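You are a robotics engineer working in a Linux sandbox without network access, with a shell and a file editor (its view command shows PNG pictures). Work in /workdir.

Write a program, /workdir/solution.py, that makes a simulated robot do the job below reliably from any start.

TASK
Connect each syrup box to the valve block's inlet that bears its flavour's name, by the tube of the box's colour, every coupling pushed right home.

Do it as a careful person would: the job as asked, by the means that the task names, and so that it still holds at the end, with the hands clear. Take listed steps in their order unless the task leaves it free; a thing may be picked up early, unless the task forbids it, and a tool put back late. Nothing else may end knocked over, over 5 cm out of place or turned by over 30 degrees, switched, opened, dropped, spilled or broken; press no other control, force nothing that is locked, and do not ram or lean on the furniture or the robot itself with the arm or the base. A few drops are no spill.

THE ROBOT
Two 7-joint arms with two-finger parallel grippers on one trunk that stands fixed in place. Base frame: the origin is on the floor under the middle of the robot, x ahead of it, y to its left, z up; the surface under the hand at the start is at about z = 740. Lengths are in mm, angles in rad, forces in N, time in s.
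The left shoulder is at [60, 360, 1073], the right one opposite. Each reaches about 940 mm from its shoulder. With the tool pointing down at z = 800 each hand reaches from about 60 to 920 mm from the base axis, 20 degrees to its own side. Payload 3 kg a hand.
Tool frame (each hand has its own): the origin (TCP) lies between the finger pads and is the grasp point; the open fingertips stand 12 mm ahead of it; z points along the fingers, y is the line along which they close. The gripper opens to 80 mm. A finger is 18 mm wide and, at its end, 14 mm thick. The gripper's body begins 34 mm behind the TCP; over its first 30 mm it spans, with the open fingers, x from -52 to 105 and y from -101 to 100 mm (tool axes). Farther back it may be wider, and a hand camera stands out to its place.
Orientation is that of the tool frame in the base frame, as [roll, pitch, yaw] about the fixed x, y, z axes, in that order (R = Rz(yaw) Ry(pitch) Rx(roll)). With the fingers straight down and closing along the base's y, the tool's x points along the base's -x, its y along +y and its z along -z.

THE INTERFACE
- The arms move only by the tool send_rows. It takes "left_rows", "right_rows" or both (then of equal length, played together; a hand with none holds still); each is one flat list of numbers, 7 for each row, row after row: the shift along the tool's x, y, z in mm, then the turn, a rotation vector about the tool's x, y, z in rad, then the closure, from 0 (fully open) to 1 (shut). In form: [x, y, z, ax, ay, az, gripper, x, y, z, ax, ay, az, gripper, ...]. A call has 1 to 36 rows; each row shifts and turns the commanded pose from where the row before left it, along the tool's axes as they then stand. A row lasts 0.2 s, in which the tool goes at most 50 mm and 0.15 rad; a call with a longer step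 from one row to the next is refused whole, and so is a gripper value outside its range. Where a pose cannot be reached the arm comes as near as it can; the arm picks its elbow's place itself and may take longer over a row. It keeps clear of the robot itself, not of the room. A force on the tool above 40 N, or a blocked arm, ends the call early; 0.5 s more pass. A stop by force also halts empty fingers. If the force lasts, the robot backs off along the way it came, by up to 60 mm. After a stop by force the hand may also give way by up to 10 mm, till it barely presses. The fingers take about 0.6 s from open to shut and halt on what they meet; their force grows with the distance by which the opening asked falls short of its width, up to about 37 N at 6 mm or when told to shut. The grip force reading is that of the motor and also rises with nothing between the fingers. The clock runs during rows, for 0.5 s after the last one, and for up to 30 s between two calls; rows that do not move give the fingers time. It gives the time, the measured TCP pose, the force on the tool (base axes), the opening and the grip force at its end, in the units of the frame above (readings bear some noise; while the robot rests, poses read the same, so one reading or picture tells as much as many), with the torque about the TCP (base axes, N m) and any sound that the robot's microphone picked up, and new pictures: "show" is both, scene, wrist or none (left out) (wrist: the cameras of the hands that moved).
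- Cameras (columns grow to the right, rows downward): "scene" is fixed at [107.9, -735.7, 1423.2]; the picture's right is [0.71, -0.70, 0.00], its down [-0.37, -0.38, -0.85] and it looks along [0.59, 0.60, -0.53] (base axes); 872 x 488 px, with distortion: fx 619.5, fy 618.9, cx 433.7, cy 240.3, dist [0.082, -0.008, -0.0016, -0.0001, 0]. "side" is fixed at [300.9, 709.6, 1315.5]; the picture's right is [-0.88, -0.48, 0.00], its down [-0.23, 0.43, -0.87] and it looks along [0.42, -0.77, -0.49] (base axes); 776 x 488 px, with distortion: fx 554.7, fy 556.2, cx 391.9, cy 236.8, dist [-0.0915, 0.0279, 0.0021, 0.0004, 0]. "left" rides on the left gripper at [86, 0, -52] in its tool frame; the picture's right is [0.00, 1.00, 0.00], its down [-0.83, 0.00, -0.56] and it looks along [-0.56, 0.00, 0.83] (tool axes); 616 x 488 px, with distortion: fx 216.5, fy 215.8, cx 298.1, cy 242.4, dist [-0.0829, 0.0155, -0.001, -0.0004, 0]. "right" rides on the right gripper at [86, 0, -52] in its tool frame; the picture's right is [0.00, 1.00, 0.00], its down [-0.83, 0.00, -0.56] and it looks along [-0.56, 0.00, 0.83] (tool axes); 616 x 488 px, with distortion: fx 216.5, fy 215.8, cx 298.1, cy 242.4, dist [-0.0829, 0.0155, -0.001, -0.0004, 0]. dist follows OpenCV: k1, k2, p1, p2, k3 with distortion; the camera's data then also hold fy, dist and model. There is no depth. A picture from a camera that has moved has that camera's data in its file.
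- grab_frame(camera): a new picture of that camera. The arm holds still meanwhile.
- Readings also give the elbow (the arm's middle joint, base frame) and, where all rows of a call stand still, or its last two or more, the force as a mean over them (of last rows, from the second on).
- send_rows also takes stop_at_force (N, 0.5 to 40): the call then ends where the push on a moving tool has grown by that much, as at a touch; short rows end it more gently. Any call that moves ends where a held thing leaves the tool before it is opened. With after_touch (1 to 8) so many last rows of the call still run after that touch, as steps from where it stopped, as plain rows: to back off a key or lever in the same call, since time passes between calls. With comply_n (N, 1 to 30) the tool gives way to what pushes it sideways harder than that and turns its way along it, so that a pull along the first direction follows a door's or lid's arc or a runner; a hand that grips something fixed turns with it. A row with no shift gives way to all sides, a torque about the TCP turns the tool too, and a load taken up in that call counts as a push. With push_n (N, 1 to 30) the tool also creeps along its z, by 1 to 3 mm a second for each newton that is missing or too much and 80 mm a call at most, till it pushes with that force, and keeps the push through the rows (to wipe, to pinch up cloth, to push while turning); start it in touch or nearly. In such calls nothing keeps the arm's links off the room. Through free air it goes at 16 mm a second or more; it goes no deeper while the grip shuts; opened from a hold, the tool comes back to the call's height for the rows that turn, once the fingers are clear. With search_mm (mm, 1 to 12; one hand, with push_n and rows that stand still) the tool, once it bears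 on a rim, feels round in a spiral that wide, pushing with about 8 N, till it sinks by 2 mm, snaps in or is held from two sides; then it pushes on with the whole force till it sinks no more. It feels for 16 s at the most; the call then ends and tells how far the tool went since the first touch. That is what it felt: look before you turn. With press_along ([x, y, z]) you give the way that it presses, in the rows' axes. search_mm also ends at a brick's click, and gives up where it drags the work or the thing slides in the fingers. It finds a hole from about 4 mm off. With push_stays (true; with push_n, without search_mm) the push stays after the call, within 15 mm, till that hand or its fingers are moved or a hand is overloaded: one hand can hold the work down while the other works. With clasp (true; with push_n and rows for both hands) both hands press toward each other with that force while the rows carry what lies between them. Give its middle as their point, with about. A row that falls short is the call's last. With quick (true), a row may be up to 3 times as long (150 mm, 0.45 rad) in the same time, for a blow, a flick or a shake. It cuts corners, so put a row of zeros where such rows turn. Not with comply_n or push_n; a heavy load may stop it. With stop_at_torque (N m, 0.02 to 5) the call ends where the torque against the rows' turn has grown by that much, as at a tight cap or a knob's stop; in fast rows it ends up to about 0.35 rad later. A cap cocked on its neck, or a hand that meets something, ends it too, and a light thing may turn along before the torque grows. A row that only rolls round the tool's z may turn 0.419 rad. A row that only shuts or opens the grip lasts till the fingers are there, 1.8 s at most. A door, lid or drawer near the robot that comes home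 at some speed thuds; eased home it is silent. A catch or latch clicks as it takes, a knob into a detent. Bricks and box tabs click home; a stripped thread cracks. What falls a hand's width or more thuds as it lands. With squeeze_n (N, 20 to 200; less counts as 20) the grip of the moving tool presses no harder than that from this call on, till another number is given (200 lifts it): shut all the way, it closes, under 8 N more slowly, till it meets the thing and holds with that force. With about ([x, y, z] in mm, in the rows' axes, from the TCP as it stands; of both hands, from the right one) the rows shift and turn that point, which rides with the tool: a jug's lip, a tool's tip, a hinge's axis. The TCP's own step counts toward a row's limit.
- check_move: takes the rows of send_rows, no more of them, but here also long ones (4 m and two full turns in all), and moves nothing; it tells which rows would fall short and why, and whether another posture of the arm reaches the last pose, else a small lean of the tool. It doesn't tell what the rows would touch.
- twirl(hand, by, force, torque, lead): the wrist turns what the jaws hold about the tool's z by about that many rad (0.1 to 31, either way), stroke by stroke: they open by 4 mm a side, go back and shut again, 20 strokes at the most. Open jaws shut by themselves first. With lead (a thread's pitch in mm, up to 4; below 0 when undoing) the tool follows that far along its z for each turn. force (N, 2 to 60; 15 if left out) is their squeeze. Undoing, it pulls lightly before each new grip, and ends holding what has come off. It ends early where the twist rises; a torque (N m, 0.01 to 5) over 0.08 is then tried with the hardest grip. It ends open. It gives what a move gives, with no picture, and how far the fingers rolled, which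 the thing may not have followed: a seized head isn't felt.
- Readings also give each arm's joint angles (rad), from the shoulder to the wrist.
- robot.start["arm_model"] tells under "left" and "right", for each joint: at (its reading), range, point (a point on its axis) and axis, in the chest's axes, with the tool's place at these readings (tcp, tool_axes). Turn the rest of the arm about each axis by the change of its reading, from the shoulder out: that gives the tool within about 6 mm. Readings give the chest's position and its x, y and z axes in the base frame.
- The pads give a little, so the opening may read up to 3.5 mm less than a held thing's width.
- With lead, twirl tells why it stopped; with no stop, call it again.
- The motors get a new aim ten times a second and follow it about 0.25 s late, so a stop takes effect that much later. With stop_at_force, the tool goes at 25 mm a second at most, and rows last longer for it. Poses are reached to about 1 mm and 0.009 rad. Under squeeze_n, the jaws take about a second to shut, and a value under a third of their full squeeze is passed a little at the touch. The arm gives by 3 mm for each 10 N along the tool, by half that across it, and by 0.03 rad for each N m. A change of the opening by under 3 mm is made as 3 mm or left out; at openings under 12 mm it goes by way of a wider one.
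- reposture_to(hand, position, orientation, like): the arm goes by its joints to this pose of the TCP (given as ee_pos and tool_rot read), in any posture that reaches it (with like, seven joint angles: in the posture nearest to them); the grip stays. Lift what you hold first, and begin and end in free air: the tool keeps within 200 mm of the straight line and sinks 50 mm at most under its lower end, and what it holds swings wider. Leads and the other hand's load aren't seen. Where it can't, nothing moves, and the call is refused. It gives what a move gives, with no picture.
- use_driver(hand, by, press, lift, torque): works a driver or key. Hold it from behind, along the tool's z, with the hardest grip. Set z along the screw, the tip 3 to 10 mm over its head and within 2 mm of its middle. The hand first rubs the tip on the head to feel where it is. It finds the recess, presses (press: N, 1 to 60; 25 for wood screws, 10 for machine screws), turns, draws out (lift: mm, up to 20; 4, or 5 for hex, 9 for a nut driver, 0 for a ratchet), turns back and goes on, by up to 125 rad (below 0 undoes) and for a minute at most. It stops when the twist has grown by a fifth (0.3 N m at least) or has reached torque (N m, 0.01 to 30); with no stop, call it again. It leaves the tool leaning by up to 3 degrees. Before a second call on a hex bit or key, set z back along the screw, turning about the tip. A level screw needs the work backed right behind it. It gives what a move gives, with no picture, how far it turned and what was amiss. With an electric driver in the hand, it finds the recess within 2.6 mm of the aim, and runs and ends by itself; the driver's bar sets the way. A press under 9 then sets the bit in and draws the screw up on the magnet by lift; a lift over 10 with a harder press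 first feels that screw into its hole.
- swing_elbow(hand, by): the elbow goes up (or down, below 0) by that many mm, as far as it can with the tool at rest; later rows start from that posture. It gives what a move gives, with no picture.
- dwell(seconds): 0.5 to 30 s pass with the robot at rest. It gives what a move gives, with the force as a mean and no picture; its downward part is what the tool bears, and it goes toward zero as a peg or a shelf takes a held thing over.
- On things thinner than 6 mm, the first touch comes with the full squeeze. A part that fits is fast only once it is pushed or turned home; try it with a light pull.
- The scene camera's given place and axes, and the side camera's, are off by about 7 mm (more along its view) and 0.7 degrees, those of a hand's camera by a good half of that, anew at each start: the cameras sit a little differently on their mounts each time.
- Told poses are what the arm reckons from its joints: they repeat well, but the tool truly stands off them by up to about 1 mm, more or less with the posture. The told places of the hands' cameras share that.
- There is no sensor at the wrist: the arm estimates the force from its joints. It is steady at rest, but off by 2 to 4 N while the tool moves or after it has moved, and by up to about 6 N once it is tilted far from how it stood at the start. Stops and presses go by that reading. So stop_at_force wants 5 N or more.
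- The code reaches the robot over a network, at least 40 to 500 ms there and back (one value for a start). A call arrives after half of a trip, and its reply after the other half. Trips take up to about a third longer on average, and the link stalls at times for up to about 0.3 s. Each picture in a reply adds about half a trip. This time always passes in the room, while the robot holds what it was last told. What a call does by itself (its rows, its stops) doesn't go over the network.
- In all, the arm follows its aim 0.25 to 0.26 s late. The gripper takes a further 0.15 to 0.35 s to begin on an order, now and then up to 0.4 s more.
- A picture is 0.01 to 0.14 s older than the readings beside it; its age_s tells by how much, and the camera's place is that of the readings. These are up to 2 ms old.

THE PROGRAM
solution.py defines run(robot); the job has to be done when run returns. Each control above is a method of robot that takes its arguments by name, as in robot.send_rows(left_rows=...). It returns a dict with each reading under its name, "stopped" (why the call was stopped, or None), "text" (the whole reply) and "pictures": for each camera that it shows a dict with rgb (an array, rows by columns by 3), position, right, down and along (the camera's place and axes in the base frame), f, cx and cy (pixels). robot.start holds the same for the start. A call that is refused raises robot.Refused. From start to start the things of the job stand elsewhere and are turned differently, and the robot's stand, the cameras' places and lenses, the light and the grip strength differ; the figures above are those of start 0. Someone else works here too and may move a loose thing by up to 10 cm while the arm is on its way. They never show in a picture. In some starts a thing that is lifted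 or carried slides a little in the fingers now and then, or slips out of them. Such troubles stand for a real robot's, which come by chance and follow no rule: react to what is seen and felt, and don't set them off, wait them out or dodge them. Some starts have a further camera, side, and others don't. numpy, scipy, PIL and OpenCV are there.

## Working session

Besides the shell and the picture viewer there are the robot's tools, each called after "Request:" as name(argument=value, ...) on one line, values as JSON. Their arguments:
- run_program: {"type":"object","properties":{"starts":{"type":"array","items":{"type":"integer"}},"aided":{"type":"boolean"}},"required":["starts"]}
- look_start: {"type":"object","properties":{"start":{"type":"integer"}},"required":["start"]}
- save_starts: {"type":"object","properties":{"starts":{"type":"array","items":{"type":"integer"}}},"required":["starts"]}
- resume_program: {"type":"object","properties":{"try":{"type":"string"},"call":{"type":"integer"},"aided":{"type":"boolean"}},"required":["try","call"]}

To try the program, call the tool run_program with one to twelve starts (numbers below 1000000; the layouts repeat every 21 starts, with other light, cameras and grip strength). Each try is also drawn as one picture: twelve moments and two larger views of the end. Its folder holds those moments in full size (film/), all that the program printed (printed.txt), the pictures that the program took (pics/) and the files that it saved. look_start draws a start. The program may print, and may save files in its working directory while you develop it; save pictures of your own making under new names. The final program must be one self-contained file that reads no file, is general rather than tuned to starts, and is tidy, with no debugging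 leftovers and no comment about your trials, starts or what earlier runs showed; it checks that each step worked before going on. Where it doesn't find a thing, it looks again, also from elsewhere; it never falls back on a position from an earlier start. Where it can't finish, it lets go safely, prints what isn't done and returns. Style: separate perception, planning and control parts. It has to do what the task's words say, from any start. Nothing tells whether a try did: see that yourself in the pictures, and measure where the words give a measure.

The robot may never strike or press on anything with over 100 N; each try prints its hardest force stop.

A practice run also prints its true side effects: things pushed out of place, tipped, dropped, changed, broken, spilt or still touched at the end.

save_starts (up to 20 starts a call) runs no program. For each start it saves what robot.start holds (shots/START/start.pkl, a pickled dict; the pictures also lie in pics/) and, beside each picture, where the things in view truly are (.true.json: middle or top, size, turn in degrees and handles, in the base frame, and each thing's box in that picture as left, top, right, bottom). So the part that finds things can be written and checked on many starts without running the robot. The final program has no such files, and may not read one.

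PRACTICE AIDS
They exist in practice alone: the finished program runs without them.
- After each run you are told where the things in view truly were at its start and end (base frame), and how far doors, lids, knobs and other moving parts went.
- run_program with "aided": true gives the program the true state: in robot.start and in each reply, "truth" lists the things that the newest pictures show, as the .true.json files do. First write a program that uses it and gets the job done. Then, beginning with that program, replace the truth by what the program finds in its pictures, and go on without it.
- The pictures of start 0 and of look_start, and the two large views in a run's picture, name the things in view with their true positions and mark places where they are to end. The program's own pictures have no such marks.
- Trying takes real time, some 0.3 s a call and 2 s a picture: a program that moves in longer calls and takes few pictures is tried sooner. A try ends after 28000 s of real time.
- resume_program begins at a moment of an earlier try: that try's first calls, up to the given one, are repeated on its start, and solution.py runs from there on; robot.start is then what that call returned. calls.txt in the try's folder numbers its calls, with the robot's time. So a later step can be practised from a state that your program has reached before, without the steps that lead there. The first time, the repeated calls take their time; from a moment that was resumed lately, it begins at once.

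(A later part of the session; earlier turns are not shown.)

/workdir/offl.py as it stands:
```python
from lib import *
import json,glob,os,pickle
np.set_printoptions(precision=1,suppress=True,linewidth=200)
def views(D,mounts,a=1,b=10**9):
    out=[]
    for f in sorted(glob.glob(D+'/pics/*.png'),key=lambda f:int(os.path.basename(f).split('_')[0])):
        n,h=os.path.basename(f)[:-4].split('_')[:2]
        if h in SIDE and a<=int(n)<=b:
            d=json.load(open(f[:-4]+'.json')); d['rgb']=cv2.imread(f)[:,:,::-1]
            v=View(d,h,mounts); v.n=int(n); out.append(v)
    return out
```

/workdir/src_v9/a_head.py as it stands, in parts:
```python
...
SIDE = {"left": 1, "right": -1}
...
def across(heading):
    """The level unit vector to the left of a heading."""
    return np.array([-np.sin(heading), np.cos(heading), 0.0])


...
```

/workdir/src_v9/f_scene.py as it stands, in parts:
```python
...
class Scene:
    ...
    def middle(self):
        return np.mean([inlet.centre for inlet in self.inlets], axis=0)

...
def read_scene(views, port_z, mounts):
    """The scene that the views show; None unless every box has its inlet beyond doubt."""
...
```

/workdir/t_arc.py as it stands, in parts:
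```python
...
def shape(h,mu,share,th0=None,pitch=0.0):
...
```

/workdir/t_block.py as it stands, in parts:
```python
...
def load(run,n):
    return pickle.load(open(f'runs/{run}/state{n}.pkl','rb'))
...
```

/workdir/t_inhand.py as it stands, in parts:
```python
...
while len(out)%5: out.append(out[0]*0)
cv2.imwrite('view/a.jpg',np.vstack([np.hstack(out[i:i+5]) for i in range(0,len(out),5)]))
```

Request:
run_program(starts=[148,150,152,153,156,157,159,161,162,164,165,167], aided=false)

```text
start 148: the program ran to its end; ended at 1710 s after 613 calls; force stops 0; side effects: none; picture: runs/042_start148/film.png
truly, at the start (base frame, mm): red tube middle [733.0, 67.0, 744.0]; red coupling middle [746.0, 340.0, 748.0], turned 90.0 degrees; red coupling middle [720.0, -207.0, 748.0], turned 6.0 degrees; yellow tube middle [618.0, -88.0, 744.0]; yellow coupling middle [573.0, 182.0, 748.0], turned 11.0 degrees; yellow coupling middle [661.0, -359.0, 748.0], turned -175.0 degrees; green tube middle [762.0, -54.0, 744.0]; green coupling middle [760.0, 220.0, 748.0], turned 87.0 degrees; green coupling middle [762.0, -328.0, 748.0], turned 9.0 degrees; blue tube middle [707.0, -56.0, 744.0]; blue coupling middle [705.0, 218.0, 748.0], turned 22.0 degrees; blue coupling middle [707.0, -331.0, 748.0], turned 13.0 degrees; purple tube middle [662.0, 11.0, 744.0]; purple coupling middle [656.0, 285.0, 748.0], turned 4.0 degrees; purple coupling middle [670.0, -263.0, 748.0], turned 171.0 degrees; lagoon syrup box middle [880.0, -230.0, 840.0], turned -90.0 degrees
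truly, at the end (base frame, mm): red tube middle [662.0, 192.0, 769.0]; red coupling middle [784.0, 34.0, 792.0], turned 55.0 degrees; red coupling middle [783.0, 350.0, 792.0], turned 104.0 degrees; yellow tube middle [657.0, 95.0, 767.0]; yellow coupling middle [784.0, -50.0, 792.0], turned 11.0 degrees; yellow coupling middle [783.0, 240.0, 792.0], turned 97.0 degrees; green tube middle [654.0, -2.0, 765.0]; green coupling middle [784.0, 130.0, 792.0], turned -89.0 degrees; green coupling middle [783.0, -134.0, 792.0], turned -91.0 degrees; blue tube middle [649.0, -120.0, 769.0]; blue coupling middle [783.0, -230.0, 792.0], turned 91.0 degrees; blue coupling middle [784.0, -8.0, 792.0], turned 110.0 degrees; purple tube middle [653.0, -213.0, 766.0]; purple coupling middle [785.0, -341.0, 792.0], turned 83.0 degrees; purple coupling middle [784.0, -92.0, 792.0], turned 168.0 degrees

start 150: the program ran to its end; ended at 1729 s after 651 calls; force stops 0; side effects: none; picture: runs/042_start150/film.png
truly, at the start (base frame, mm): red tube middle [746.0, 97.0, 745.0]; red coupling middle [749.0, 370.0, 748.0], turned 166.0 degrees; red coupling middle [783.0, -173.0, 748.0], turned -8.0 degrees; yellow tube middle [605.0, -21.0, 744.0]; yellow coupling middle [623.0, 253.0, 748.0], turned -2.0 degrees; yellow coupling middle [585.0, -294.0, 748.0], turned 171.0 degrees; green tube middle [769.0, -95.0, 744.0]; green coupling middle [772.0, 179.0, 748.0], turned 62.0 degrees; green coupling middle [764.0, -369.0, 748.0], turned 25.0 degrees; blue tube middle [712.0, -93.0, 744.0]; blue coupling middle [726.0, 180.0, 748.0], turned 17.0 degrees; blue coupling middle [720.0, -367.0, 748.0], turned 58.0 degrees; purple tube middle [685.0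, 48.0, 744.0]; purple coupling middle [702.0, 322.0, 748.0], turned 4.0 degrees; purple coupling middle [672.0, -225.0, 748.0], turned 125.0 degrees; tonic syrup box middle [880.0, 240.0, 840.0], turned -90.0 degrees
truly, at the end (base frame, mm): red tube middle [659.0, 183.0, 766.0]; red coupling middle [784.0, 34.0, 792.0], turned 52.0 degrees; red coupling middle [778.0, 353.0, 791.0], turned 126.0 degrees; yellow tube middle [659.0, 96.0, 765.0]; yellow coupling middle [784.0, -50.0, 792.0], turned 63.0 degrees; yellow coupling middle [784.0, 240.0, 792.0], turned 105.0 degrees; green tube middle [656.0, -2.0, 764.0]; green coupling middle [784.0, 130.0, 792.0], turned 89.0 degrees; green coupling middle [784.0, -134.0, 792.0], turned 99.0 degrees; blue tube middle [649.0, -121.0, 768.0]; blue coupling middle [784.0, -230.0, 792.0], turned 87.0 degrees; blue coupling middle [783.0, -8.0, 792.0], turned -60.0 degrees; purple tube middle [653.0, -218.0, 766.0]; purple coupling middle [784.0, -340.0, 792.0], turned 70.0 degrees; purple coupling middle [784.0, -92.0, 792.0], turned -106.0 degrees
Looking again, since the tube slipped out of the fingers.

start 152: the program ran to its end; ended at 1924 s after 649 calls; force stops 0; side effects: none; picture: runs/042_start152/film.png
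truly, at the start (base frame, mm): red tube middle [729.0, 22.0, 745.0]; red coupling middle [704.0, 294.0, 748.0], turned -79.0 degrees; red coupling middle [731.0, -252.0, 748.0], turned 17.0 degrees; yellow tube middle [611.0, -93.0, 744.0]; yellow coupling middle [620.0, 181.0, 748.0], turned 11.0 degrees; yellow coupling middle [599.0, -367.0, 748.0], turned 176.0 degrees; green tube middle [749.0, -73.0, 744.0]; green coupling middle [754.0, 201.0, 748.0], turned 88.0 degrees; green coupling middle [741.0, -347.0, 748.0], turned 8.0 degrees; blue tube middle [701.0, -70.0, 745.0]; blue coupling middle [699.0, 203.0, 748.0], turned -84.0 degrees; blue coupling middle [671.0, -342.0, 748.0], turned 5.0 degrees; purple tube middle [677.0, 114.0, 745.0]; purple coupling middle [744.0, 378.0, 748.0], turned 11.0 degrees; purple coupling middle [557.0, -130.0, 748.0], turned -125.0 degrees; tonic syrup box middle [880.0, 240.0, 840.0], turned -90.0 degrees
truly, at the end (base frame, mm): red tube middle [668.0, 195.0, 770.0]; red coupling middle [784.0, 34.0, 792.0], turned -65.0 degrees; red coupling middle [795.0, 355.0, 792.0], turned 112.0 degrees; yellow tube middle [658.0, 94.0, 768.0]; yellow coupling middle [784.0, -50.0, 792.0], turned -66.0 degrees; yellow coupling middle [784.0, 240.0, 792.0], turned 95.0 degrees; green tube middle [654.0, -3.0, 765.0]; green coupling middle [783.0, 130.0, 792.0], turned -89.0 degrees; green coupling middle [784.0, -134.0, 792.0], turned -91.0 degrees; blue tube middle [649.0, -122.0, 769.0]; blue coupling middle [784.0, -230.0, 792.0], turned 97.0 degrees; blue coupling middle [784.0, -8.0, 792.0], turned -125.0 degrees; purple tube middle [653.0, -224.0, 766.0]; purple coupling middle [781.0, -350.0, 792.0], turned 92.0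 degrees; purple coupling middle [784.0, -92.0, 792.0], turned 169.0 degrees

start 153: the program ran to its end; ended at 1804 s after 649 calls; force stops 0; side effects: none; picture: runs/042_start153/film.png
truly, at the start (base frame, mm): red tube middle [743.0, 141.0, 744.0]; red coupling middle [755.0, 415.0, 748.0], turned 39.0 degrees; red coupling middle [732.0, -133.0, 748.0], turned 13.0 degrees; yellow tube middle [595.0, 42.0, 744.0]; yellow coupling middle [624.0, 308.0, 748.0], turned -13.0 degrees; yellow coupling middle [649.0, -222.0, 748.0], turned 180.0 degrees; green tube middle [754.0, 19.0, 744.0]; green coupling middle [776.0, 292.0, 748.0], turned 43.0 degrees; green coupling middle [743.0, -255.0, 748.0], turned 19.0 degrees; blue tube middle [679.0, -67.0, 744.0]; blue coupling middle [701.0, 206.0, 748.0], turned 23.0 degrees; blue coupling middle [656.0, -340.0, 748.0], turned 22.0 degrees; purple tube middle [621.0, 131.0, 745.0]; purple coupling middle [680.0, 397.0, 748.0], turned 1.0 degrees; purple coupling middle [520.0, -121.0, 732.0], turned -132.0 degrees; tonic syrup box middle [880.0, 290.0, 840.0], turned -90.0 degrees
truly, at the end (base frame, mm): red tube middle [660.0, 242.0, 767.0]; red coupling middle [783.0, 84.0, 792.0], turned 62.0 degrees; red coupling middle [779.0, 405.0, 792.0], turned 102.0 degrees; yellow tube middle [658.0, 146.0, 765.0]; yellow coupling middle [784.0, 0.0, 792.0], turned 33.0 degrees; yellow coupling middle [783.0, 290.0, 792.0], turned 91.0 degrees; green tube middle [655.0, 48.0, 764.0]; green coupling middle [784.0, 180.0, 792.0], turned 89.0 degrees; green coupling middle [784.0, -84.0, 792.0], turned 122.0 degrees; blue tube middle [648.0, -71.0, 767.0]; blue coupling middle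 [783.0, -180.0, 791.0], turned 61.0 degrees; blue coupling middle [783.0, 42.0, 792.0], turned -138.0 degrees; purple tube middle [655.0, -164.0, 766.0]; purple coupling middle [788.0, -292.0, 792.0], turned 83.0 degrees; purple coupling middle [784.0, -42.0, 792.0], turned -118.0 degrees

start 156: the program ran to its end; ended at 1781 s after 673 calls; force stops 2, the hardest at 40 N; side effects: none; picture: runs/042_start156/film.png
truly, at the start (base frame, mm): red tube middle [720.0, 30.0, 744.0]; red coupling middle [717.0, 304.0, 748.0], turned 95.0 degrees; red coupling middle [724.0, -244.0, 748.0], turned 9.0 degrees; yellow tube middle [653.0, -144.0, 744.0]; yellow coupling middle [607.0, 124.0, 748.0], turned 4.0 degrees; yellow coupling middle [657.0, -417.0, 748.0], turned 170.0 degrees; green tube middle [751.0, -108.0, 744.0]; green coupling middle [760.0, 166.0, 748.0], turned 94.0 degrees; green coupling middle [739.0, -382.0, 748.0], turned 7.0 degrees; blue tube middle [703.0, -76.0, 744.0]; blue coupling middle [700.0, 198.0, 748.0], turned 25.0 degrees; blue coupling middle [705.0, -350.0, 748.0], turned 13.0 degrees; purple tube middle [615.0, 48.0, 744.0]; purple coupling middle [660.0, 318.0, 748.0], turned 5.0 degrees; purple coupling middle [602.0, -224.0, 748.0], turned 151.0 degrees; lagoon syrup box middle [880.0, -230.0, 840.0], turned -90.0 degrees
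truly, at the end (base frame, mm): red tube middle [652.0, 189.0, 767.0]; red coupling middle [784.0, 34.0, 792.0], turned 73.0 degrees; red coupling middle [762.0, 355.0, 792.0], turned 94.0 degrees; yellow tube middle [658.0, 95.0, 766.0]; yellow coupling middle [783.0, -50.0, 792.0], turned 67.0 degrees; yellow coupling middle [784.0, 240.0, 792.0], turned 126.0 degrees; green tube middle [655.0, -2.0, 764.0]; green coupling middle [784.0, 130.0, 792.0], turned 50.0 degrees; green coupling middle [783.0, -134.0, 792.0], turned -94.0 degrees; blue tube middle [649.0, -120.0, 768.0]; blue coupling middle [784.0, -230.0, 792.0], turned 92.0 degrees; blue coupling middle [783.0, -8.0, 792.0], turned 78.0 degrees; purple tube middle [657.0, -215.0, 766.0]; purple coupling middle [792.0, -344.0, 792.0], turned 85.0 degrees; purple coupling middle [783.0, -92.0, 792.0], turned 153.0 degrees; cola syrup box middle [858.0, 362.0, 840.0], turned -86.0 degrees
Looking again, since the tube slipped out of the fingers.

start 157: the program ran to its end; ended at 1766 s after 685 calls; force stops 0; side effects: none; picture: runs/042_start157/film.png
truly, at the start (base frame, mm): red tube middle [723.0, 58.0, 744.0]; red coupling middle [723.0, 332.0, 748.0], turned 97.0 degrees; red coupling middle [722.0, -216.0, 748.0], turned 9.0 degrees; yellow tube middle [603.0, -19.0, 744.0]; yellow coupling middle [571.0, 253.0, 748.0], turned 8.0 degrees; yellow coupling middle [633.0, -292.0, 748.0], turned -178.0 degrees; green tube middle [759.0, -92.0, 744.0]; green coupling middle [768.0, 182.0, 748.0], turned 85.0 degrees; green coupling middle [748.0, -366.0, 748.0], turned 7.0 degrees; blue tube middle [673.0, -14.0, 746.0]; blue coupling middle [637.0, 257.0,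 748.0], turned -169.0 degrees; blue coupling middle [711.0, -285.0, 748.0], turned 8.0 degrees; purple tube middle [674.0, 39.0, 747.0]; purple coupling middle [677.0, 313.0, 748.0], turned -3.0 degrees; purple coupling middle [663.0, -233.0, 748.0], turned 173.0 degrees; lagoon syrup box middle [880.0, -230.0, 840.0], turned -90.0 degrees
truly, at the end (base frame, mm): red tube middle [662.0, 193.0, 767.0]; red coupling middle [783.0, 34.0, 792.0], turned 68.0 degrees; red coupling middle [784.0, 351.0, 792.0], turned 100.0 degrees; yellow tube middle [659.0, 95.0, 766.0]; yellow coupling middle [784.0, -50.0, 792.0], turned 50.0 degrees; yellow coupling middle [784.0, 240.0, 792.0], turned 97.0 degrees; green tube middle [654.0, -3.0, 765.0]; green coupling middle [783.0, 130.0, 792.0], turned -22.0 degrees; green coupling middle [784.0, -134.0, 792.0], turned 106.0 degrees; blue tube middle [649.0, -121.0, 767.0]; blue coupling middle [784.0, -230.0, 792.0], turned -132.0 degrees; blue coupling middle [783.0, -8.0, 792.0], turned 144.0 degrees; purple tube middle [661.0, -216.0, 769.0]; purple coupling middle [803.0, -343.0, 792.0], turned -46.0 degrees; purple coupling middle [784.0, -92.0, 792.0], turned -73.0 degrees

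start 159: the program ran to its end; ended at 1784 s after 699 calls; force stops 1, the hardest at 40 N; side effects: none; picture: runs/042_start159/film.png
truly, at the start (base frame, mm): red tube middle [718.0, 88.0, 746.0]; red coupling middle [722.0, 359.0, 748.0], turned 137.0 degrees; red coupling middle [765.0, -180.0, 749.0], turned -75.0 degrees; yellow tube middle [627.0, -99.0, 748.0]; yellow coupling middle [586.0, 171.0, 748.0], turned -167.0 degrees; yellow coupling middle [654.0, -372.0, 748.0], turned 1.0 degrees; green tube middle [753.0, -103.0, 745.0]; green coupling middle [777.0, 169.0, 749.0], turned -101.0 degrees; green coupling middle [750.0, -377.0, 748.0], turned 32.0 degrees; blue tube middle [744.0, -10.0, 746.0]; blue coupling middle [755.0, 263.0, 748.0], turned -178.0 degrees; blue coupling middle [715.0, -283.0, 748.0], turned -7.0 degrees; purple tube middle [677.0, 11.0, 748.0]; purple coupling middle [698.0, 284.0, 748.0], turned 180.0 degrees; purple coupling middle [630.0, -258.0, 749.0], turned -16.0 degrees; lagoon syrup box middle [880.0, -230.0, 840.0], turned -90.0 degrees
truly, at the end (base frame, mm): red tube middle [658.0, 190.0, 767.0]; red coupling middle [784.0, 34.0, 792.0], turned 71.0 degrees; red coupling middle [774.0, 353.0, 791.0], turned 117.0 degrees; yellow tube middle [658.0, 95.0, 765.0]; yellow coupling middle [784.0, -50.0, 792.0], turned -64.0 degrees; yellow coupling middle [783.0, 240.0, 792.0], turned 109.0 degrees; green tube middle [655.0, -2.0, 764.0]; green coupling middle [784.0, 130.0, 792.0], turned -31.0 degrees; green coupling middle [784.0, -134.0, 792.0], turned -103.0 degrees; blue tube middle [650.0, -121.0, 767.0]; blue coupling middle [784.0, -230.0, 792.0], turned 91.0 degrees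; blue coupling middle [784.0, -8.0, 792.0], turned -96.0 degrees; purple tube middle [659.0, -222.0, 766.0]; purple coupling middle [794.0, -349.0, 792.0], turned 81.0 degrees; purple coupling middle [784.0, -92.0, 792.0], turned -109.0 degrees

start 161: the program ran to its end; ended at 1682 s after 657 calls; force stops 0; side effects: none; picture: runs/042_start161/film.png
truly, at the start (base frame, mm): red tube middle [735.0, 33.0, 744.0]; red coupling middle [752.0, 306.0, 748.0], turned 85.0 degrees; red coupling middle [718.0, -241.0, 748.0], turned 29.0 degrees; yellow tube middle [602.0, -100.0, 744.0]; yellow coupling middle [601.0, 174.0, 748.0], turned 1.0 degrees; yellow coupling middle [600.0, -374.0, 748.0], turned 175.0 degrees; green tube middle [744.0, -149.0, 744.0]; green coupling middle [760.0, 125.0, 748.0], turned 84.0 degrees; green coupling middle [725.0, -422.0, 748.0], turned 6.0 degrees; blue tube middle [714.0, -46.0, 745.0]; blue coupling middle [769.0, 221.0, 748.0], turned -110.0 degrees; blue coupling middle [699.0, -318.0, 748.0], turned 17.0 degrees; purple tube middle [686.0, 56.0, 744.0]; purple coupling middle [710.0, 329.0, 748.0], turned -1.0 degrees; purple coupling middle [665.0, -217.0, 748.0], turned 139.0 degrees; lagoon syrup box middle [880.0, -230.0, 840.0], turned -90.0 degrees
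truly, at the end (base frame, mm): red tube middle [664.0, 193.0, 767.0]; red coupling middle [783.0, 34.0, 792.0], turned 74.0 degrees; red coupling middle [787.0, 353.0, 791.0], turned 112.0 degrees; yellow tube middle [658.0, 96.0, 765.0]; yellow coupling middle [784.0, -50.0, 792.0], turned 2.0 degrees; yellow coupling middle [784.0, 240.0, 792.0], turned 109.0 degrees; green tube middle [655.0, -3.0, 764.0]; green coupling middle [784.0, 130.0, 792.0], turned 41.0 degrees; green coupling middle [783.0, -134.0, 792.0], turned -135.0 degrees; blue tube middle [649.0, -120.0, 766.0]; blue coupling middle [783.0, -230.0, 792.0], turned 79.0 degrees; blue coupling middle [784.0, -8.0, 792.0], turned -94.0 degrees; purple tube middle [661.0, -221.0, 769.0]; purple coupling middle [803.0, -347.0, 792.0], turned 97.0 degrees; purple coupling middle [783.0, -92.0, 792.0], turned -139.0 degrees

start 162: the program ran to its end; ended at 1854 s after 672 calls; force stops 0; side effects: none; picture: runs/042_start162/film.png
truly, at the start (base frame, mm): red tube middle [721.0, 137.0, 744.0]; red coupling middle [723.0, 411.0, 748.0], turned 97.0 degrees; red coupling middle [719.0, -137.0, 748.0], turned 9.0 degrees; yellow tube middle [622.0, -44.0, 744.0]; yellow coupling middle [643.0, 229.0, 748.0], turned -3.0 degrees; yellow coupling middle [598.0, -317.0, 748.0], turned 171.0 degrees; green tube middle [752.0, -44.0, 744.0]; green coupling middle [760.0, 229.0, 748.0], turned 83.0 degrees; green coupling middle [742.0, -318.0, 748.0], turned 7.0 degrees; blue tube middle [697.0, -30.0, 746.0]; blue coupling middle [668.0, 242.0, 748.0], turned -79.0 degrees; blue coupling middle [702.0, -304.0, 748.0], turned 53.0 degrees; purple tube middle [687.0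, 56.0, 744.0]; purple coupling middle [707.0, 330.0, 748.0], turned 18.0 degrees; purple coupling middle [671.0, -217.0, 748.0], turned 107.0 degrees; lagoon syrup box middle [880.0, -180.0, 840.0], turned -90.0 degrees
truly, at the end (base frame, mm): red tube middle [659.0, 238.0, 768.0]; red coupling middle [784.0, 84.0, 792.0], turned 55.0 degrees; red coupling middle [778.0, 399.0, 792.0], turned 92.0 degrees; yellow tube middle [658.0, 145.0, 765.0]; yellow coupling middle [783.0, 0.0, 792.0], turned 63.0 degrees; yellow coupling middle [785.0, 289.0, 792.0], turned 106.0 degrees; green tube middle [654.0, 48.0, 764.0]; green coupling middle [784.0, 180.0, 792.0], turned 53.0 degrees; green coupling middle [783.0, -84.0, 792.0], turned -108.0 degrees; blue tube middle [649.0, -71.0, 768.0]; blue coupling middle [784.0, -180.0, 792.0], turned 83.0 degrees; blue coupling middle [783.0, 42.0, 792.0], turned -101.0 degrees; purple tube middle [664.0, -167.0, 767.0]; purple coupling middle [808.0, -297.0, 792.0], turned 81.0 degrees; purple coupling middle [783.0, -42.0, 792.0], turned -146.0 degrees

start 164: the program ran to its end; ended at 1616 s after 585 calls; force stops 0; side effects: none; picture: runs/042_start164/film.png
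truly, at the start (base frame, mm): red tube middle [736.0, 42.0, 744.0]; red coupling middle [741.0, 316.0, 748.0], turned 93.0 degrees; red coupling middle [731.0, -232.0, 748.0], turned 7.0 degrees; yellow tube middle [623.0, -167.0, 744.0]; yellow coupling middle [646.0, 107.0, 748.0], turned 3.0 degrees; yellow coupling middle [597.0, -439.0, 748.0], turned 152.0 degrees; green tube middle [756.0, -146.0, 744.0]; green coupling middle [765.0, 127.0, 748.0], turned 94.0 degrees; green coupling middle [744.0, -420.0, 748.0], turned 7.0 degrees; blue tube middle [678.0, -89.0, 744.0]; blue coupling middle [689.0, 185.0, 748.0], turned 33.0 degrees; blue coupling middle [664.0, -362.0, 748.0], turned 103.0 degrees; purple tube middle [665.0, 5.0, 746.0]; purple coupling middle [659.0, 279.0, 748.0], turned 18.0 degrees; purple coupling middle [686.0, -268.0, 748.0], turned -85.0 degrees; lagoon syrup box middle [880.0, -280.0, 840.0], turned -90.0 degrees
truly, at the end (base frame, mm): red tube middle [660.0, 141.0, 769.0]; red coupling middle [784.0, -16.0, 792.0], turned 73.0 degrees; red coupling middle [781.0, 300.0, 791.0], turned 123.0 degrees; yellow tube middle [657.0, 45.0, 768.0]; yellow coupling middle [784.0, -100.0, 792.0], turned -65.0 degrees; yellow coupling middle [783.0, 190.0, 792.0], turned 115.0 degrees; green tube middle [654.0, -52.0, 765.0]; green coupling middle [784.0, 80.0, 792.0], turned -89.0 degrees; green coupling middle [783.0, -184.0, 792.0], turned -91.0 degrees; blue tube middle [649.0, -172.0, 769.0]; blue coupling middle [783.0, -281.0, 792.0], turned -66.0 degrees; blue coupling middle [784.0, -58.0, 792.0], turned -93.0 degrees; purple tube middle [653.0, -268.0, 766.0]; purple coupling middle [784.0, -390.0, 792.0], turned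 83.0 degrees; purple coupling middle [784.0, -142.0, 792.0], turned 121.0 degrees

start 165: the program ran to its end; ended at 1900 s after 663 calls; force stops 0; side effects: none; picture: runs/042_start165/film.png
truly, at the start (base frame, mm): red tube middle [746.0, -75.0, 744.0]; red coupling middle [750.0, 199.0, 748.0], turned 110.0 degrees; red coupling middle [783.0, -344.0, 748.0], turned -73.0 degrees; yellow tube middle [661.0, -232.0, 744.0]; yellow coupling middle [646.0, 41.0, 748.0], turned 5.0 degrees; yellow coupling middle [674.0, -506.0, 748.0], turned 178.0 degrees; green tube middle [767.0, -230.0, 744.0]; green coupling middle [772.0, 44.0, 748.0], turned 76.0 degrees; green coupling middle [760.0, -504.0, 748.0], turned 3.0 degrees; blue tube middle [706.0, -168.0, 744.0]; blue coupling middle [693.0, 106.0, 748.0], turned 47.0 degrees; blue coupling middle [722.0, -441.0, 748.0], turned 50.0 degrees; purple tube middle [604.0, -163.0, 744.0]; purple coupling middle [595.0, 111.0, 748.0], turned 5.0 degrees; purple coupling middle [616.0, -436.0, 748.0], turned 172.0 degrees
truly, at the end (base frame, mm): red tube middle [662.0, 93.0, 767.0]; red coupling middle [783.0, -66.0, 792.0], turned -71.0 degrees; red coupling middle [784.0, 250.0, 792.0], turned 100.0 degrees; yellow tube middle [659.0, -5.0, 765.0]; yellow coupling middle [784.0, -150.0, 792.0], turned -85.0 degrees; yellow coupling middle [784.0, 140.0, 792.0], turned 95.0 degrees; green tube middle [655.0, -102.0, 764.0]; green coupling middle [784.0, 30.0, 792.0], turned 20.0 degrees; green coupling middle [784.0, -234.0, 792.0], turned 147.0 degrees; blue tube middle [649.0, -221.0, 767.0]; blue coupling middle [783.0, -330.0, 791.0], turned 57.0 degrees; blue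 coupling middle [784.0, -108.0, 792.0], turned -115.0 degrees; purple tube middle [653.0, -319.0, 766.0]; purple coupling middle [784.0, -440.0, 792.0], turned 92.0 degrees; purple coupling middle [784.0, -192.0, 792.0], turned 119.0 degrees
Looking again, since the coupling could not be freed.

start 167: the program ran to its end; ended at 1523 s after 585 calls; force stops 0; side effects: none; picture: runs/042_start167/film.png
truly, at the start (base frame, mm): red tube middle [696.0, -5.0, 744.0]; red coupling middle [744.0, 264.0, 748.0], turned 54.0 degrees; red coupling middle [686.0, -278.0, 748.0], turned 30.0 degrees; yellow tube middle [617.0, -110.0, 744.0]; yellow coupling middle [634.0, 164.0, 748.0], turned -2.0 degrees; yellow coupling middle [599.0, -383.0, 748.0], turned 172.0 degrees; green tube middle [756.0, -246.0, 744.0]; green coupling middle [770.0, 28.0, 748.0], turned 148.0 degrees; green coupling middle [739.0, -520.0, 748.0], turned 25.0 degrees; blue tube middle [748.0, -124.0, 744.0]; blue coupling middle [772.0, 149.0, 748.0], turned 37.0 degrees; blue coupling middle [730.0, -398.0, 748.0], turned 21.0 degrees; purple tube middle [635.0, -196.0, 744.0]; purple coupling middle [667.0, 77.0, 748.0], turned -4.0 degrees; purple coupling middle [606.0, -468.0, 748.0], turned 162.0 degrees
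truly, at the end (base frame, mm): red tube middle [665.0, 72.0, 767.0]; red coupling middle [784.0, -66.0, 792.0], turned 64.0 degrees; red coupling middle [789.0, 249.0, 792.0], turned 120.0 degrees; yellow tube middle [659.0, -5.0, 765.0]; yellow coupling middle [784.0, -150.0, 792.0], turned -84.0 degrees; yellow coupling middle [784.0, 140.0, 792.0], turned 180.0 degrees; green tube middle [655.0, -102.0, 764.0]; green coupling middle [784.0, 30.0, 792.0], turned 73.0 degrees; green coupling middle [784.0, -234.0, 792.0], turned -100.0 degrees; blue tube middle [649.0, -221.0, 768.0]; blue coupling middle [783.0, -330.0, 792.0], turned 96.0 degrees; blue coupling middle [784.0, -108.0, 792.0], turned 138.0 degrees; purple tube middle [652.0, -318.0, 766.0]; purple coupling middle [784.0, -440.0, 792.0], turned 85.0 degrees; purple coupling middle [783.0, -192.0, 792.0], turned 113.0 degrees
```

Request:
save_starts(starts=[148,150,152,153,156,157,159,161,162,164,165,167])

```text
shots/148: start.pkl, pics/000_scene.true.json, pics/000_right.true.json, pics/000_left.true.json, pics/000_side.true.json
shots/150: start.pkl, pics/000_scene.true.json, pics/000_right.true.json, pics/000_left.true.json, pics/000_side.true.json
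shots/152: start.pkl, pics/000_scene.true.json, pics/000_right.true.json, pics/000_left.true.json, pics/000_side.true.json
shots/153: start.pkl, pics/000_scene.true.json, pics/000_right.true.json, pics/000_left.true.json, pics/000_side.true.json
shots/156: start.pkl, pics/000_scene.true.json, pics/000_right.true.json, pics/000_left.true.json, pics/000_side.true.json
shots/157: start.pkl, pics/000_scene.true.json, pics/000_right.true.json, pics/000_left.true.json, pics/000_side.true.json
shots/159: start.pkl, pics/000_scene.true.json, pics/000_right.true.json, pics/000_left.true.json, pics/000_side.true.json
shots/161: start.pkl, pics/000_scene.true.json, pics/000_right.true.json, pics/000_left.true.json, pics/000_side.true.json
shots/162: start.pkl, pics/000_scene.true.json, pics/000_right.true.json, pics/000_left.true.json, pics/000_side.true.json
shots/164: start.pkl, pics/000_scene.true.json, pics/000_right.true.json, pics/000_left.true.json, pics/000_side.true.json
shots/165: start.pkl, pics/000_scene.true.json, pics/000_right.true.json, pics/000_left.true.json, pics/000_side.true.json
shots/167: start.pkl, pics/000_scene.true.json, pics/000_right.true.json, pics/000_left.true.json, pics/000_side.true.json
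```

View /workdir/runs/042_start156/film.png

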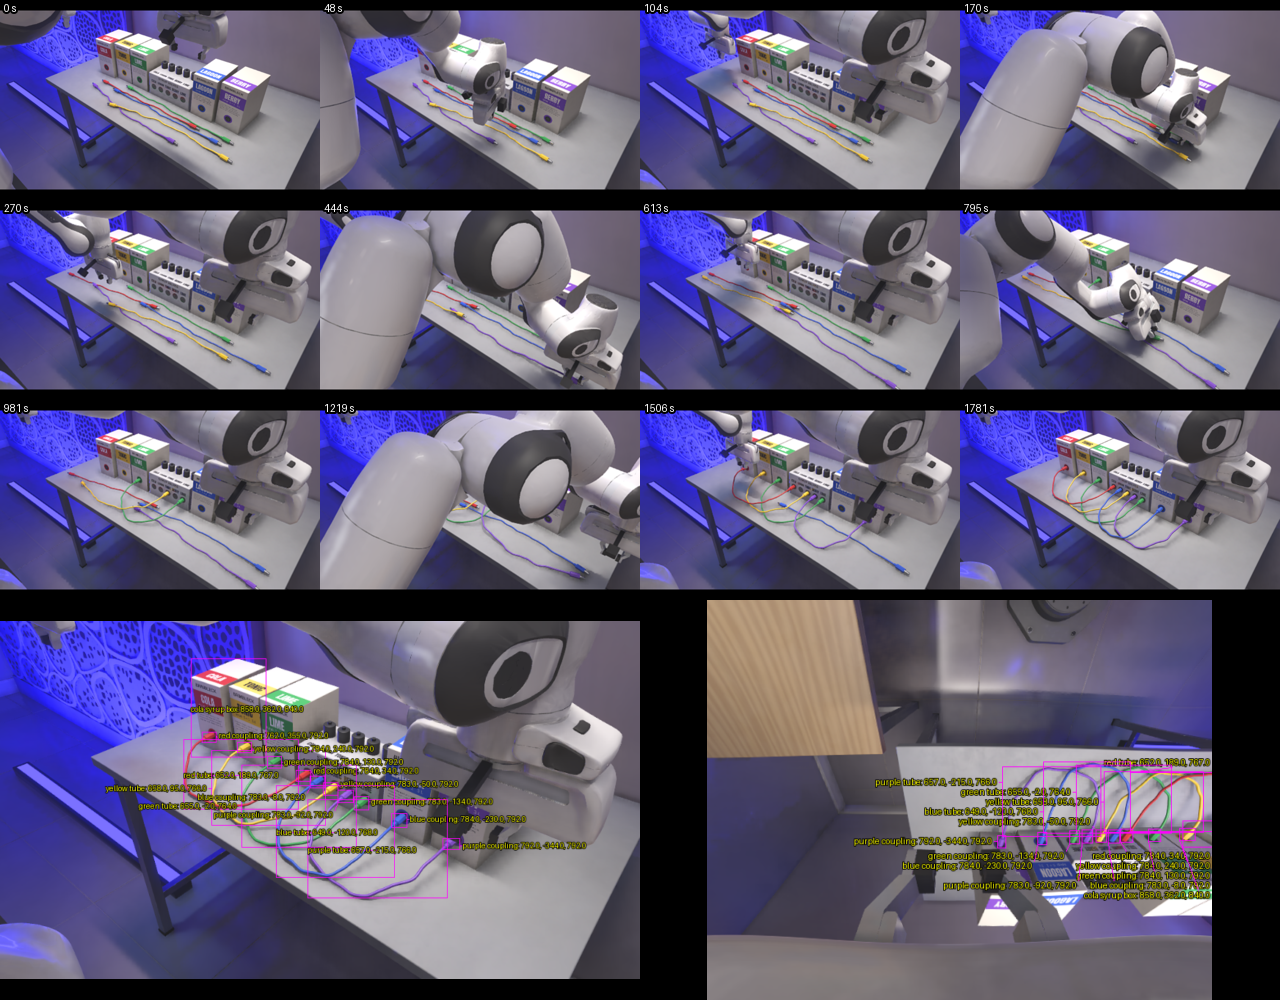

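```bash
cd /workdir && cat > t_home.py <<'EOF'
import json,glob,numpy as np
ends={148:((783,350),(785,-341)),150:((778,353),(784,-340)),152:((795,355),(781,-350)),153:((779,405),(788,-292)),156:((762,355),(792,-344)),157:((784,351),(803,-343)),159:((774,353),(794,-349)),161:((787,353),(803,-347)),162:((778,399),(808,-297)),164:((781,300),(784,-390)),165:((784,250),(784,-440)),167:((789,249),(784,-440))}
for s,e in ends.items():
    T={}
    for f in glob.glob(f'shots/{s}/pics/*.true.json'):
        d=json.load(open(f)); d=d if isinstance(d,list) else d.get('things',d)
        for t in d: T[t['name']]=t
    out=[]
    for name,c in zip(('cola','berry'),e):
        t=next((v for k,v in T.items() if name in k),None)
        if t is None: out.append(name+' ?'); continue
        h=np.radians(next(v for k,v in t.items() if 'turn' in k or 'yaw' in k)+90); d=np.array(t['centre'][:2])-c
        out.append(f"{name} {np.round(t['centre'][:2])} back {d@[np.cos(h),np.sin(h)]:.1f} aside {d@[-np.sin(h),np.cos(h)]:.1f}")
    print(s,*out,sep=' | ')
EOF
python3 t_home.py; head -c 600 shots/156/pics/000_scene.true.json; echo; cat runs/042_*/printed.txt; sed -n 1,3p runs/042_start156/calls.txt; grep -il "stop" runs/042_*/calls.txt
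```

```text
148 | cola ? | berry ?
150 | cola ? | berry ?
152 | cola ? | berry ?
153 | cola ? | berry ?
156 | cola ? | berry ?
157 | cola ? | berry ?
159 | cola ? | berry ?
161 | cola ? | berry ?
162 | cola ? | berry ?
164 | cola ? | berry ?
165 | cola ? | berry ?
167 | cola ? | berry ?
{"time_s": 0.0, "things": [{"name": "red tube", "centre": [720.0, 30.0, 744.0], "corners": [[717.0, 279.0, 748.0], [717.0, 279.0, 748.0], [723.0, -219.0, 748.0], [723.0, -219.0, 748.0]], "top_z": 748.0, "box": [296, 198, 513, 310]}, {"name": "red coupling", "centre": [717.0, 304.0, 748.0], "size": [16.0, 16.0, 54.0], "yaw": 95.0, "tilt": 90, "foot_top_z": [740.0, 756.0], "box": [277, 188, 299, 201]}, {"name": "red coupling", "centre": [724.0, -244.0, 748.0], "size": [16.0, 16.0, 54.0], "yaw": 9.0, "tilt": 90, "foot_top_z": [740.0, 756.0], "box": [512, 307, 545, 326]}, {"name": "yellow tube", "
Looking again, since the tube slipped out of the fingers.
Looking again, since the tube slipped out of the fingers.
Looking again, since the coupling could not be freed.
1 1.8 s send_rows
2 3.7 s send_rows
3 5.9 s send_rows
```

```bash
cd /workdir && python3 - <<'EOF'
import cv2,glob,numpy as np
ims=[]
for d in sorted(glob.glob('runs/042_*')):
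    fs=sorted(glob.glob(d+'/film/*'))
    im=cv2.imread(d+'/film.png'); h=im.shape[0]
    c=im[400:590,960:1280]
    c=cv2.resize(c,None,fx=1.5,fy=1.5,interpolation=cv2.INTER_CUBIC); cv2.putText(c,d[-3:],(5,275),0,0.8,(0,255,255),2); ims.append(c)
cv2.imwrite('view/a.jpg',np.vstack([np.hstack(ims[i:i+4]) for i in (0,4,8)]))
print(fs)
EOF
```

```text
['runs/042_start167/film/00_0s.png', 'runs/042_start167/film/01_51s.png', 'runs/042_start167/film/02_94s.png', 'runs/042_start167/film/03_156s.png', 'runs/042_start167/film/04_223s.png', 'runs/042_start167/film/05_347s.png', 'runs/042_start167/film/06_484s.png', 'runs/042_start167/film/07_726s.png', 'runs/042_start167/film/08_849s.png', 'runs/042_start167/film/09_1066s.png', 'runs/042_start167/film/10_1247s.png', 'runs/042_start167/film/11_1523s.png']
```

View /workdir/view/a.jpg

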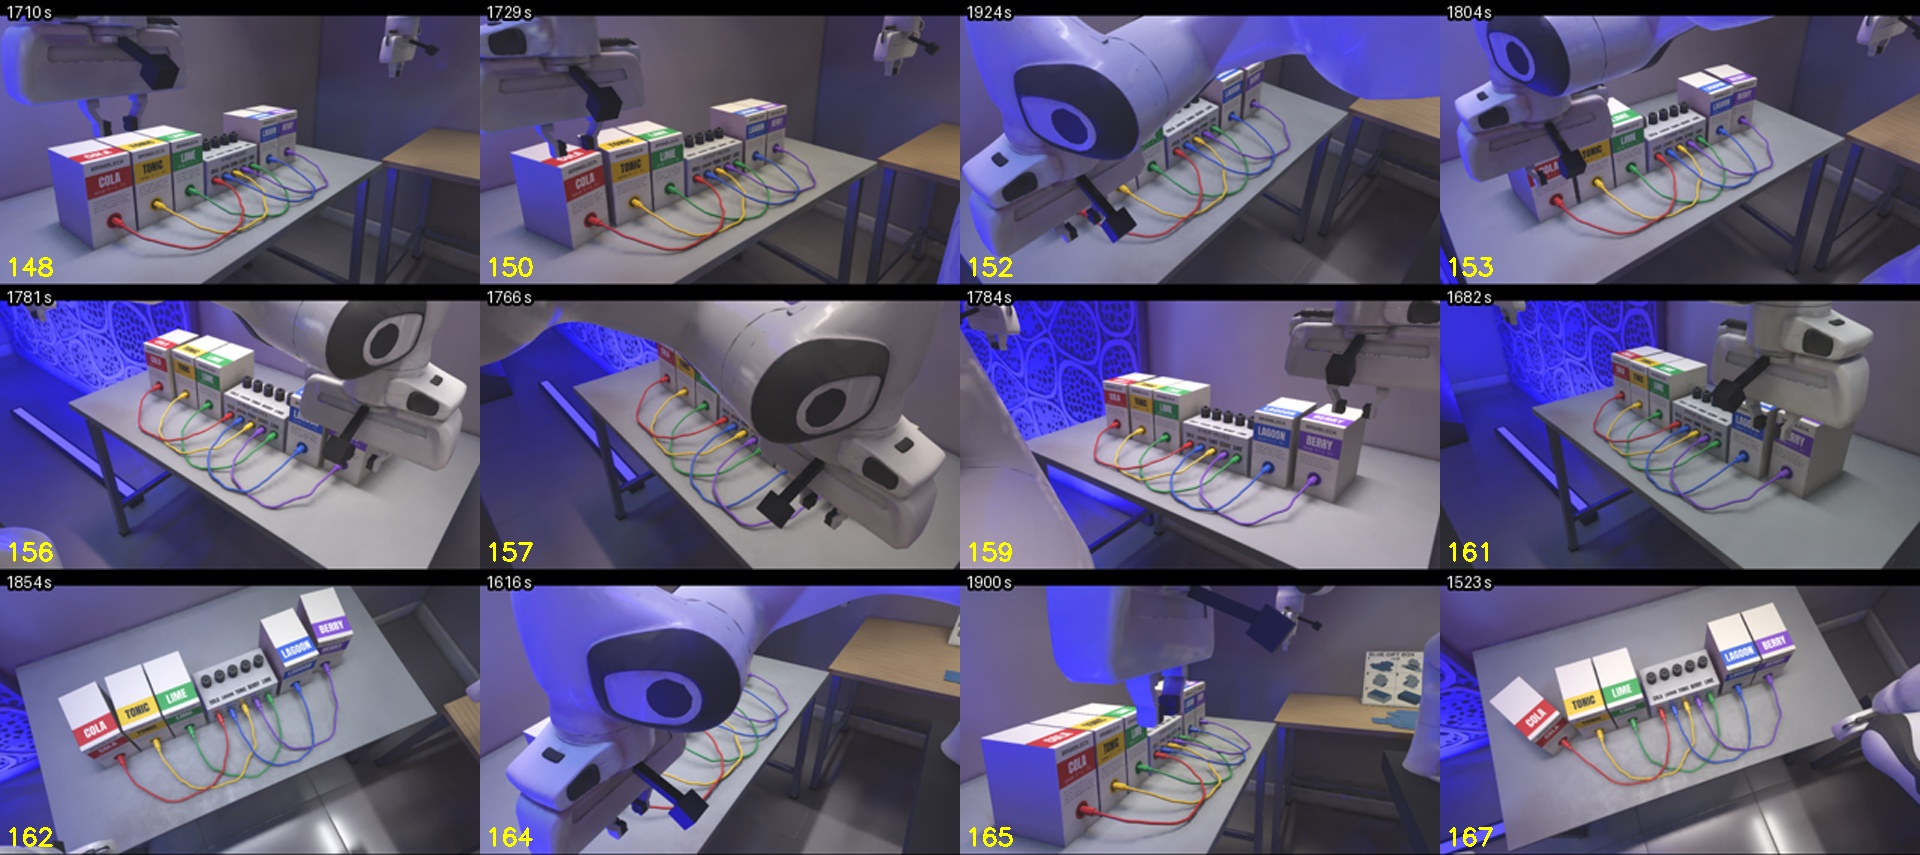

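```bash
cd /workdir && cat > t_home.py <<'EOF'
from offl import *
from multiprocessing import Pool
ends={148:((783,350),(785,-341)),150:((778,353),(784,-340)),152:((795,355),(781,-350)),153:((779,405),(788,-292)),156:((762,355),(792,-344)),157:((784,351),(803,-343)),159:((774,353),(794,-349)),161:((787,353),(803,-347)),162:((778,399),(808,-297)),164:((781,300),(784,-390)),165:((784,250),(784,-440)),167:((789,249),(784,-440))}
def one(s):
    m={h:np.zeros(6) for h in SIDE}
    vs=views(f'runs/042_start{s}',m,1,40)[:20]
    sc=read_scene(vs,792.,m)
    if sc is None: return f'{s} none'
    o=[f'inlet face {sc.middle[0]-783.7:.1f}']
    for b,c in zip((sc.boxes[0],sc.boxes[-1]),ends[s]):
        d=b.centre-[*c,792]; o.append(f'turn {np.degrees(b.heading):.0f} back {d@b.way_in:.1f} aside {d@across(b.heading):.1f}')
    return f'{s} '+' | '.join(o)
if __name__=='__main__':
    print('\n'.join(Pool(4).map(one,list(ends))))
EOF
time OMP_NUM_THREADS=1 python3 t_home.py
```

```text
148 inlet face 11.7 | turn 0 back 12.1 aside 0.6 | turn -4 back 11.3 aside 0.2
150 inlet face 11.5 | turn 16 back 12.0 aside -0.4 | turn 0 back 11.5 aside 0.7
152 inlet face 10.9 | turn 2 back 10.1 aside 0.2 | turn 3 back 10.6 aside 0.2
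153 inlet face 11.6 | turn 4 back 11.6 aside 0.3 | turn -6 back 11.6 aside 0.1
156 inlet face 11.3 | turn 4 back 11.4 aside -0.6 | turn -4 back 11.4 aside 0.0
157 inlet face 10.6 | turn 0 back 10.2 aside -1.8 | turn -6 back 10.5 aside 0.6
159 inlet face 10.9 | turn 5 back 11.2 aside 0.8 | turn -3 back 10.8 aside 0.3
161 inlet face 11.3 | turn 2 back 11.4 aside -0.2 | turn -4 back 10.3 aside -0.2
162 inlet face 10.5 | turn 4 back 11.4 aside -0.5 | turn -7 back 10.7 aside 0.2
164 inlet face 12.0 | turn 0 back 11.3 aside 0.4 | turn 0 back 11.9 aside -0.4
165 inlet face 10.9 | turn 0 back 11.0 aside 0.3 | turn 0 back 10.2 aside 0.3
167 inlet face 11.9 | turn 29 back 11.8 aside 0.4 | turn 0 back 11.4 aside 0.0
real	0m53.453s
user	1m39.106s
sys	0m4.717s
```

```bash
cd /workdir && cmp solution.py final_v9.py && echo same
```

```text
same
```

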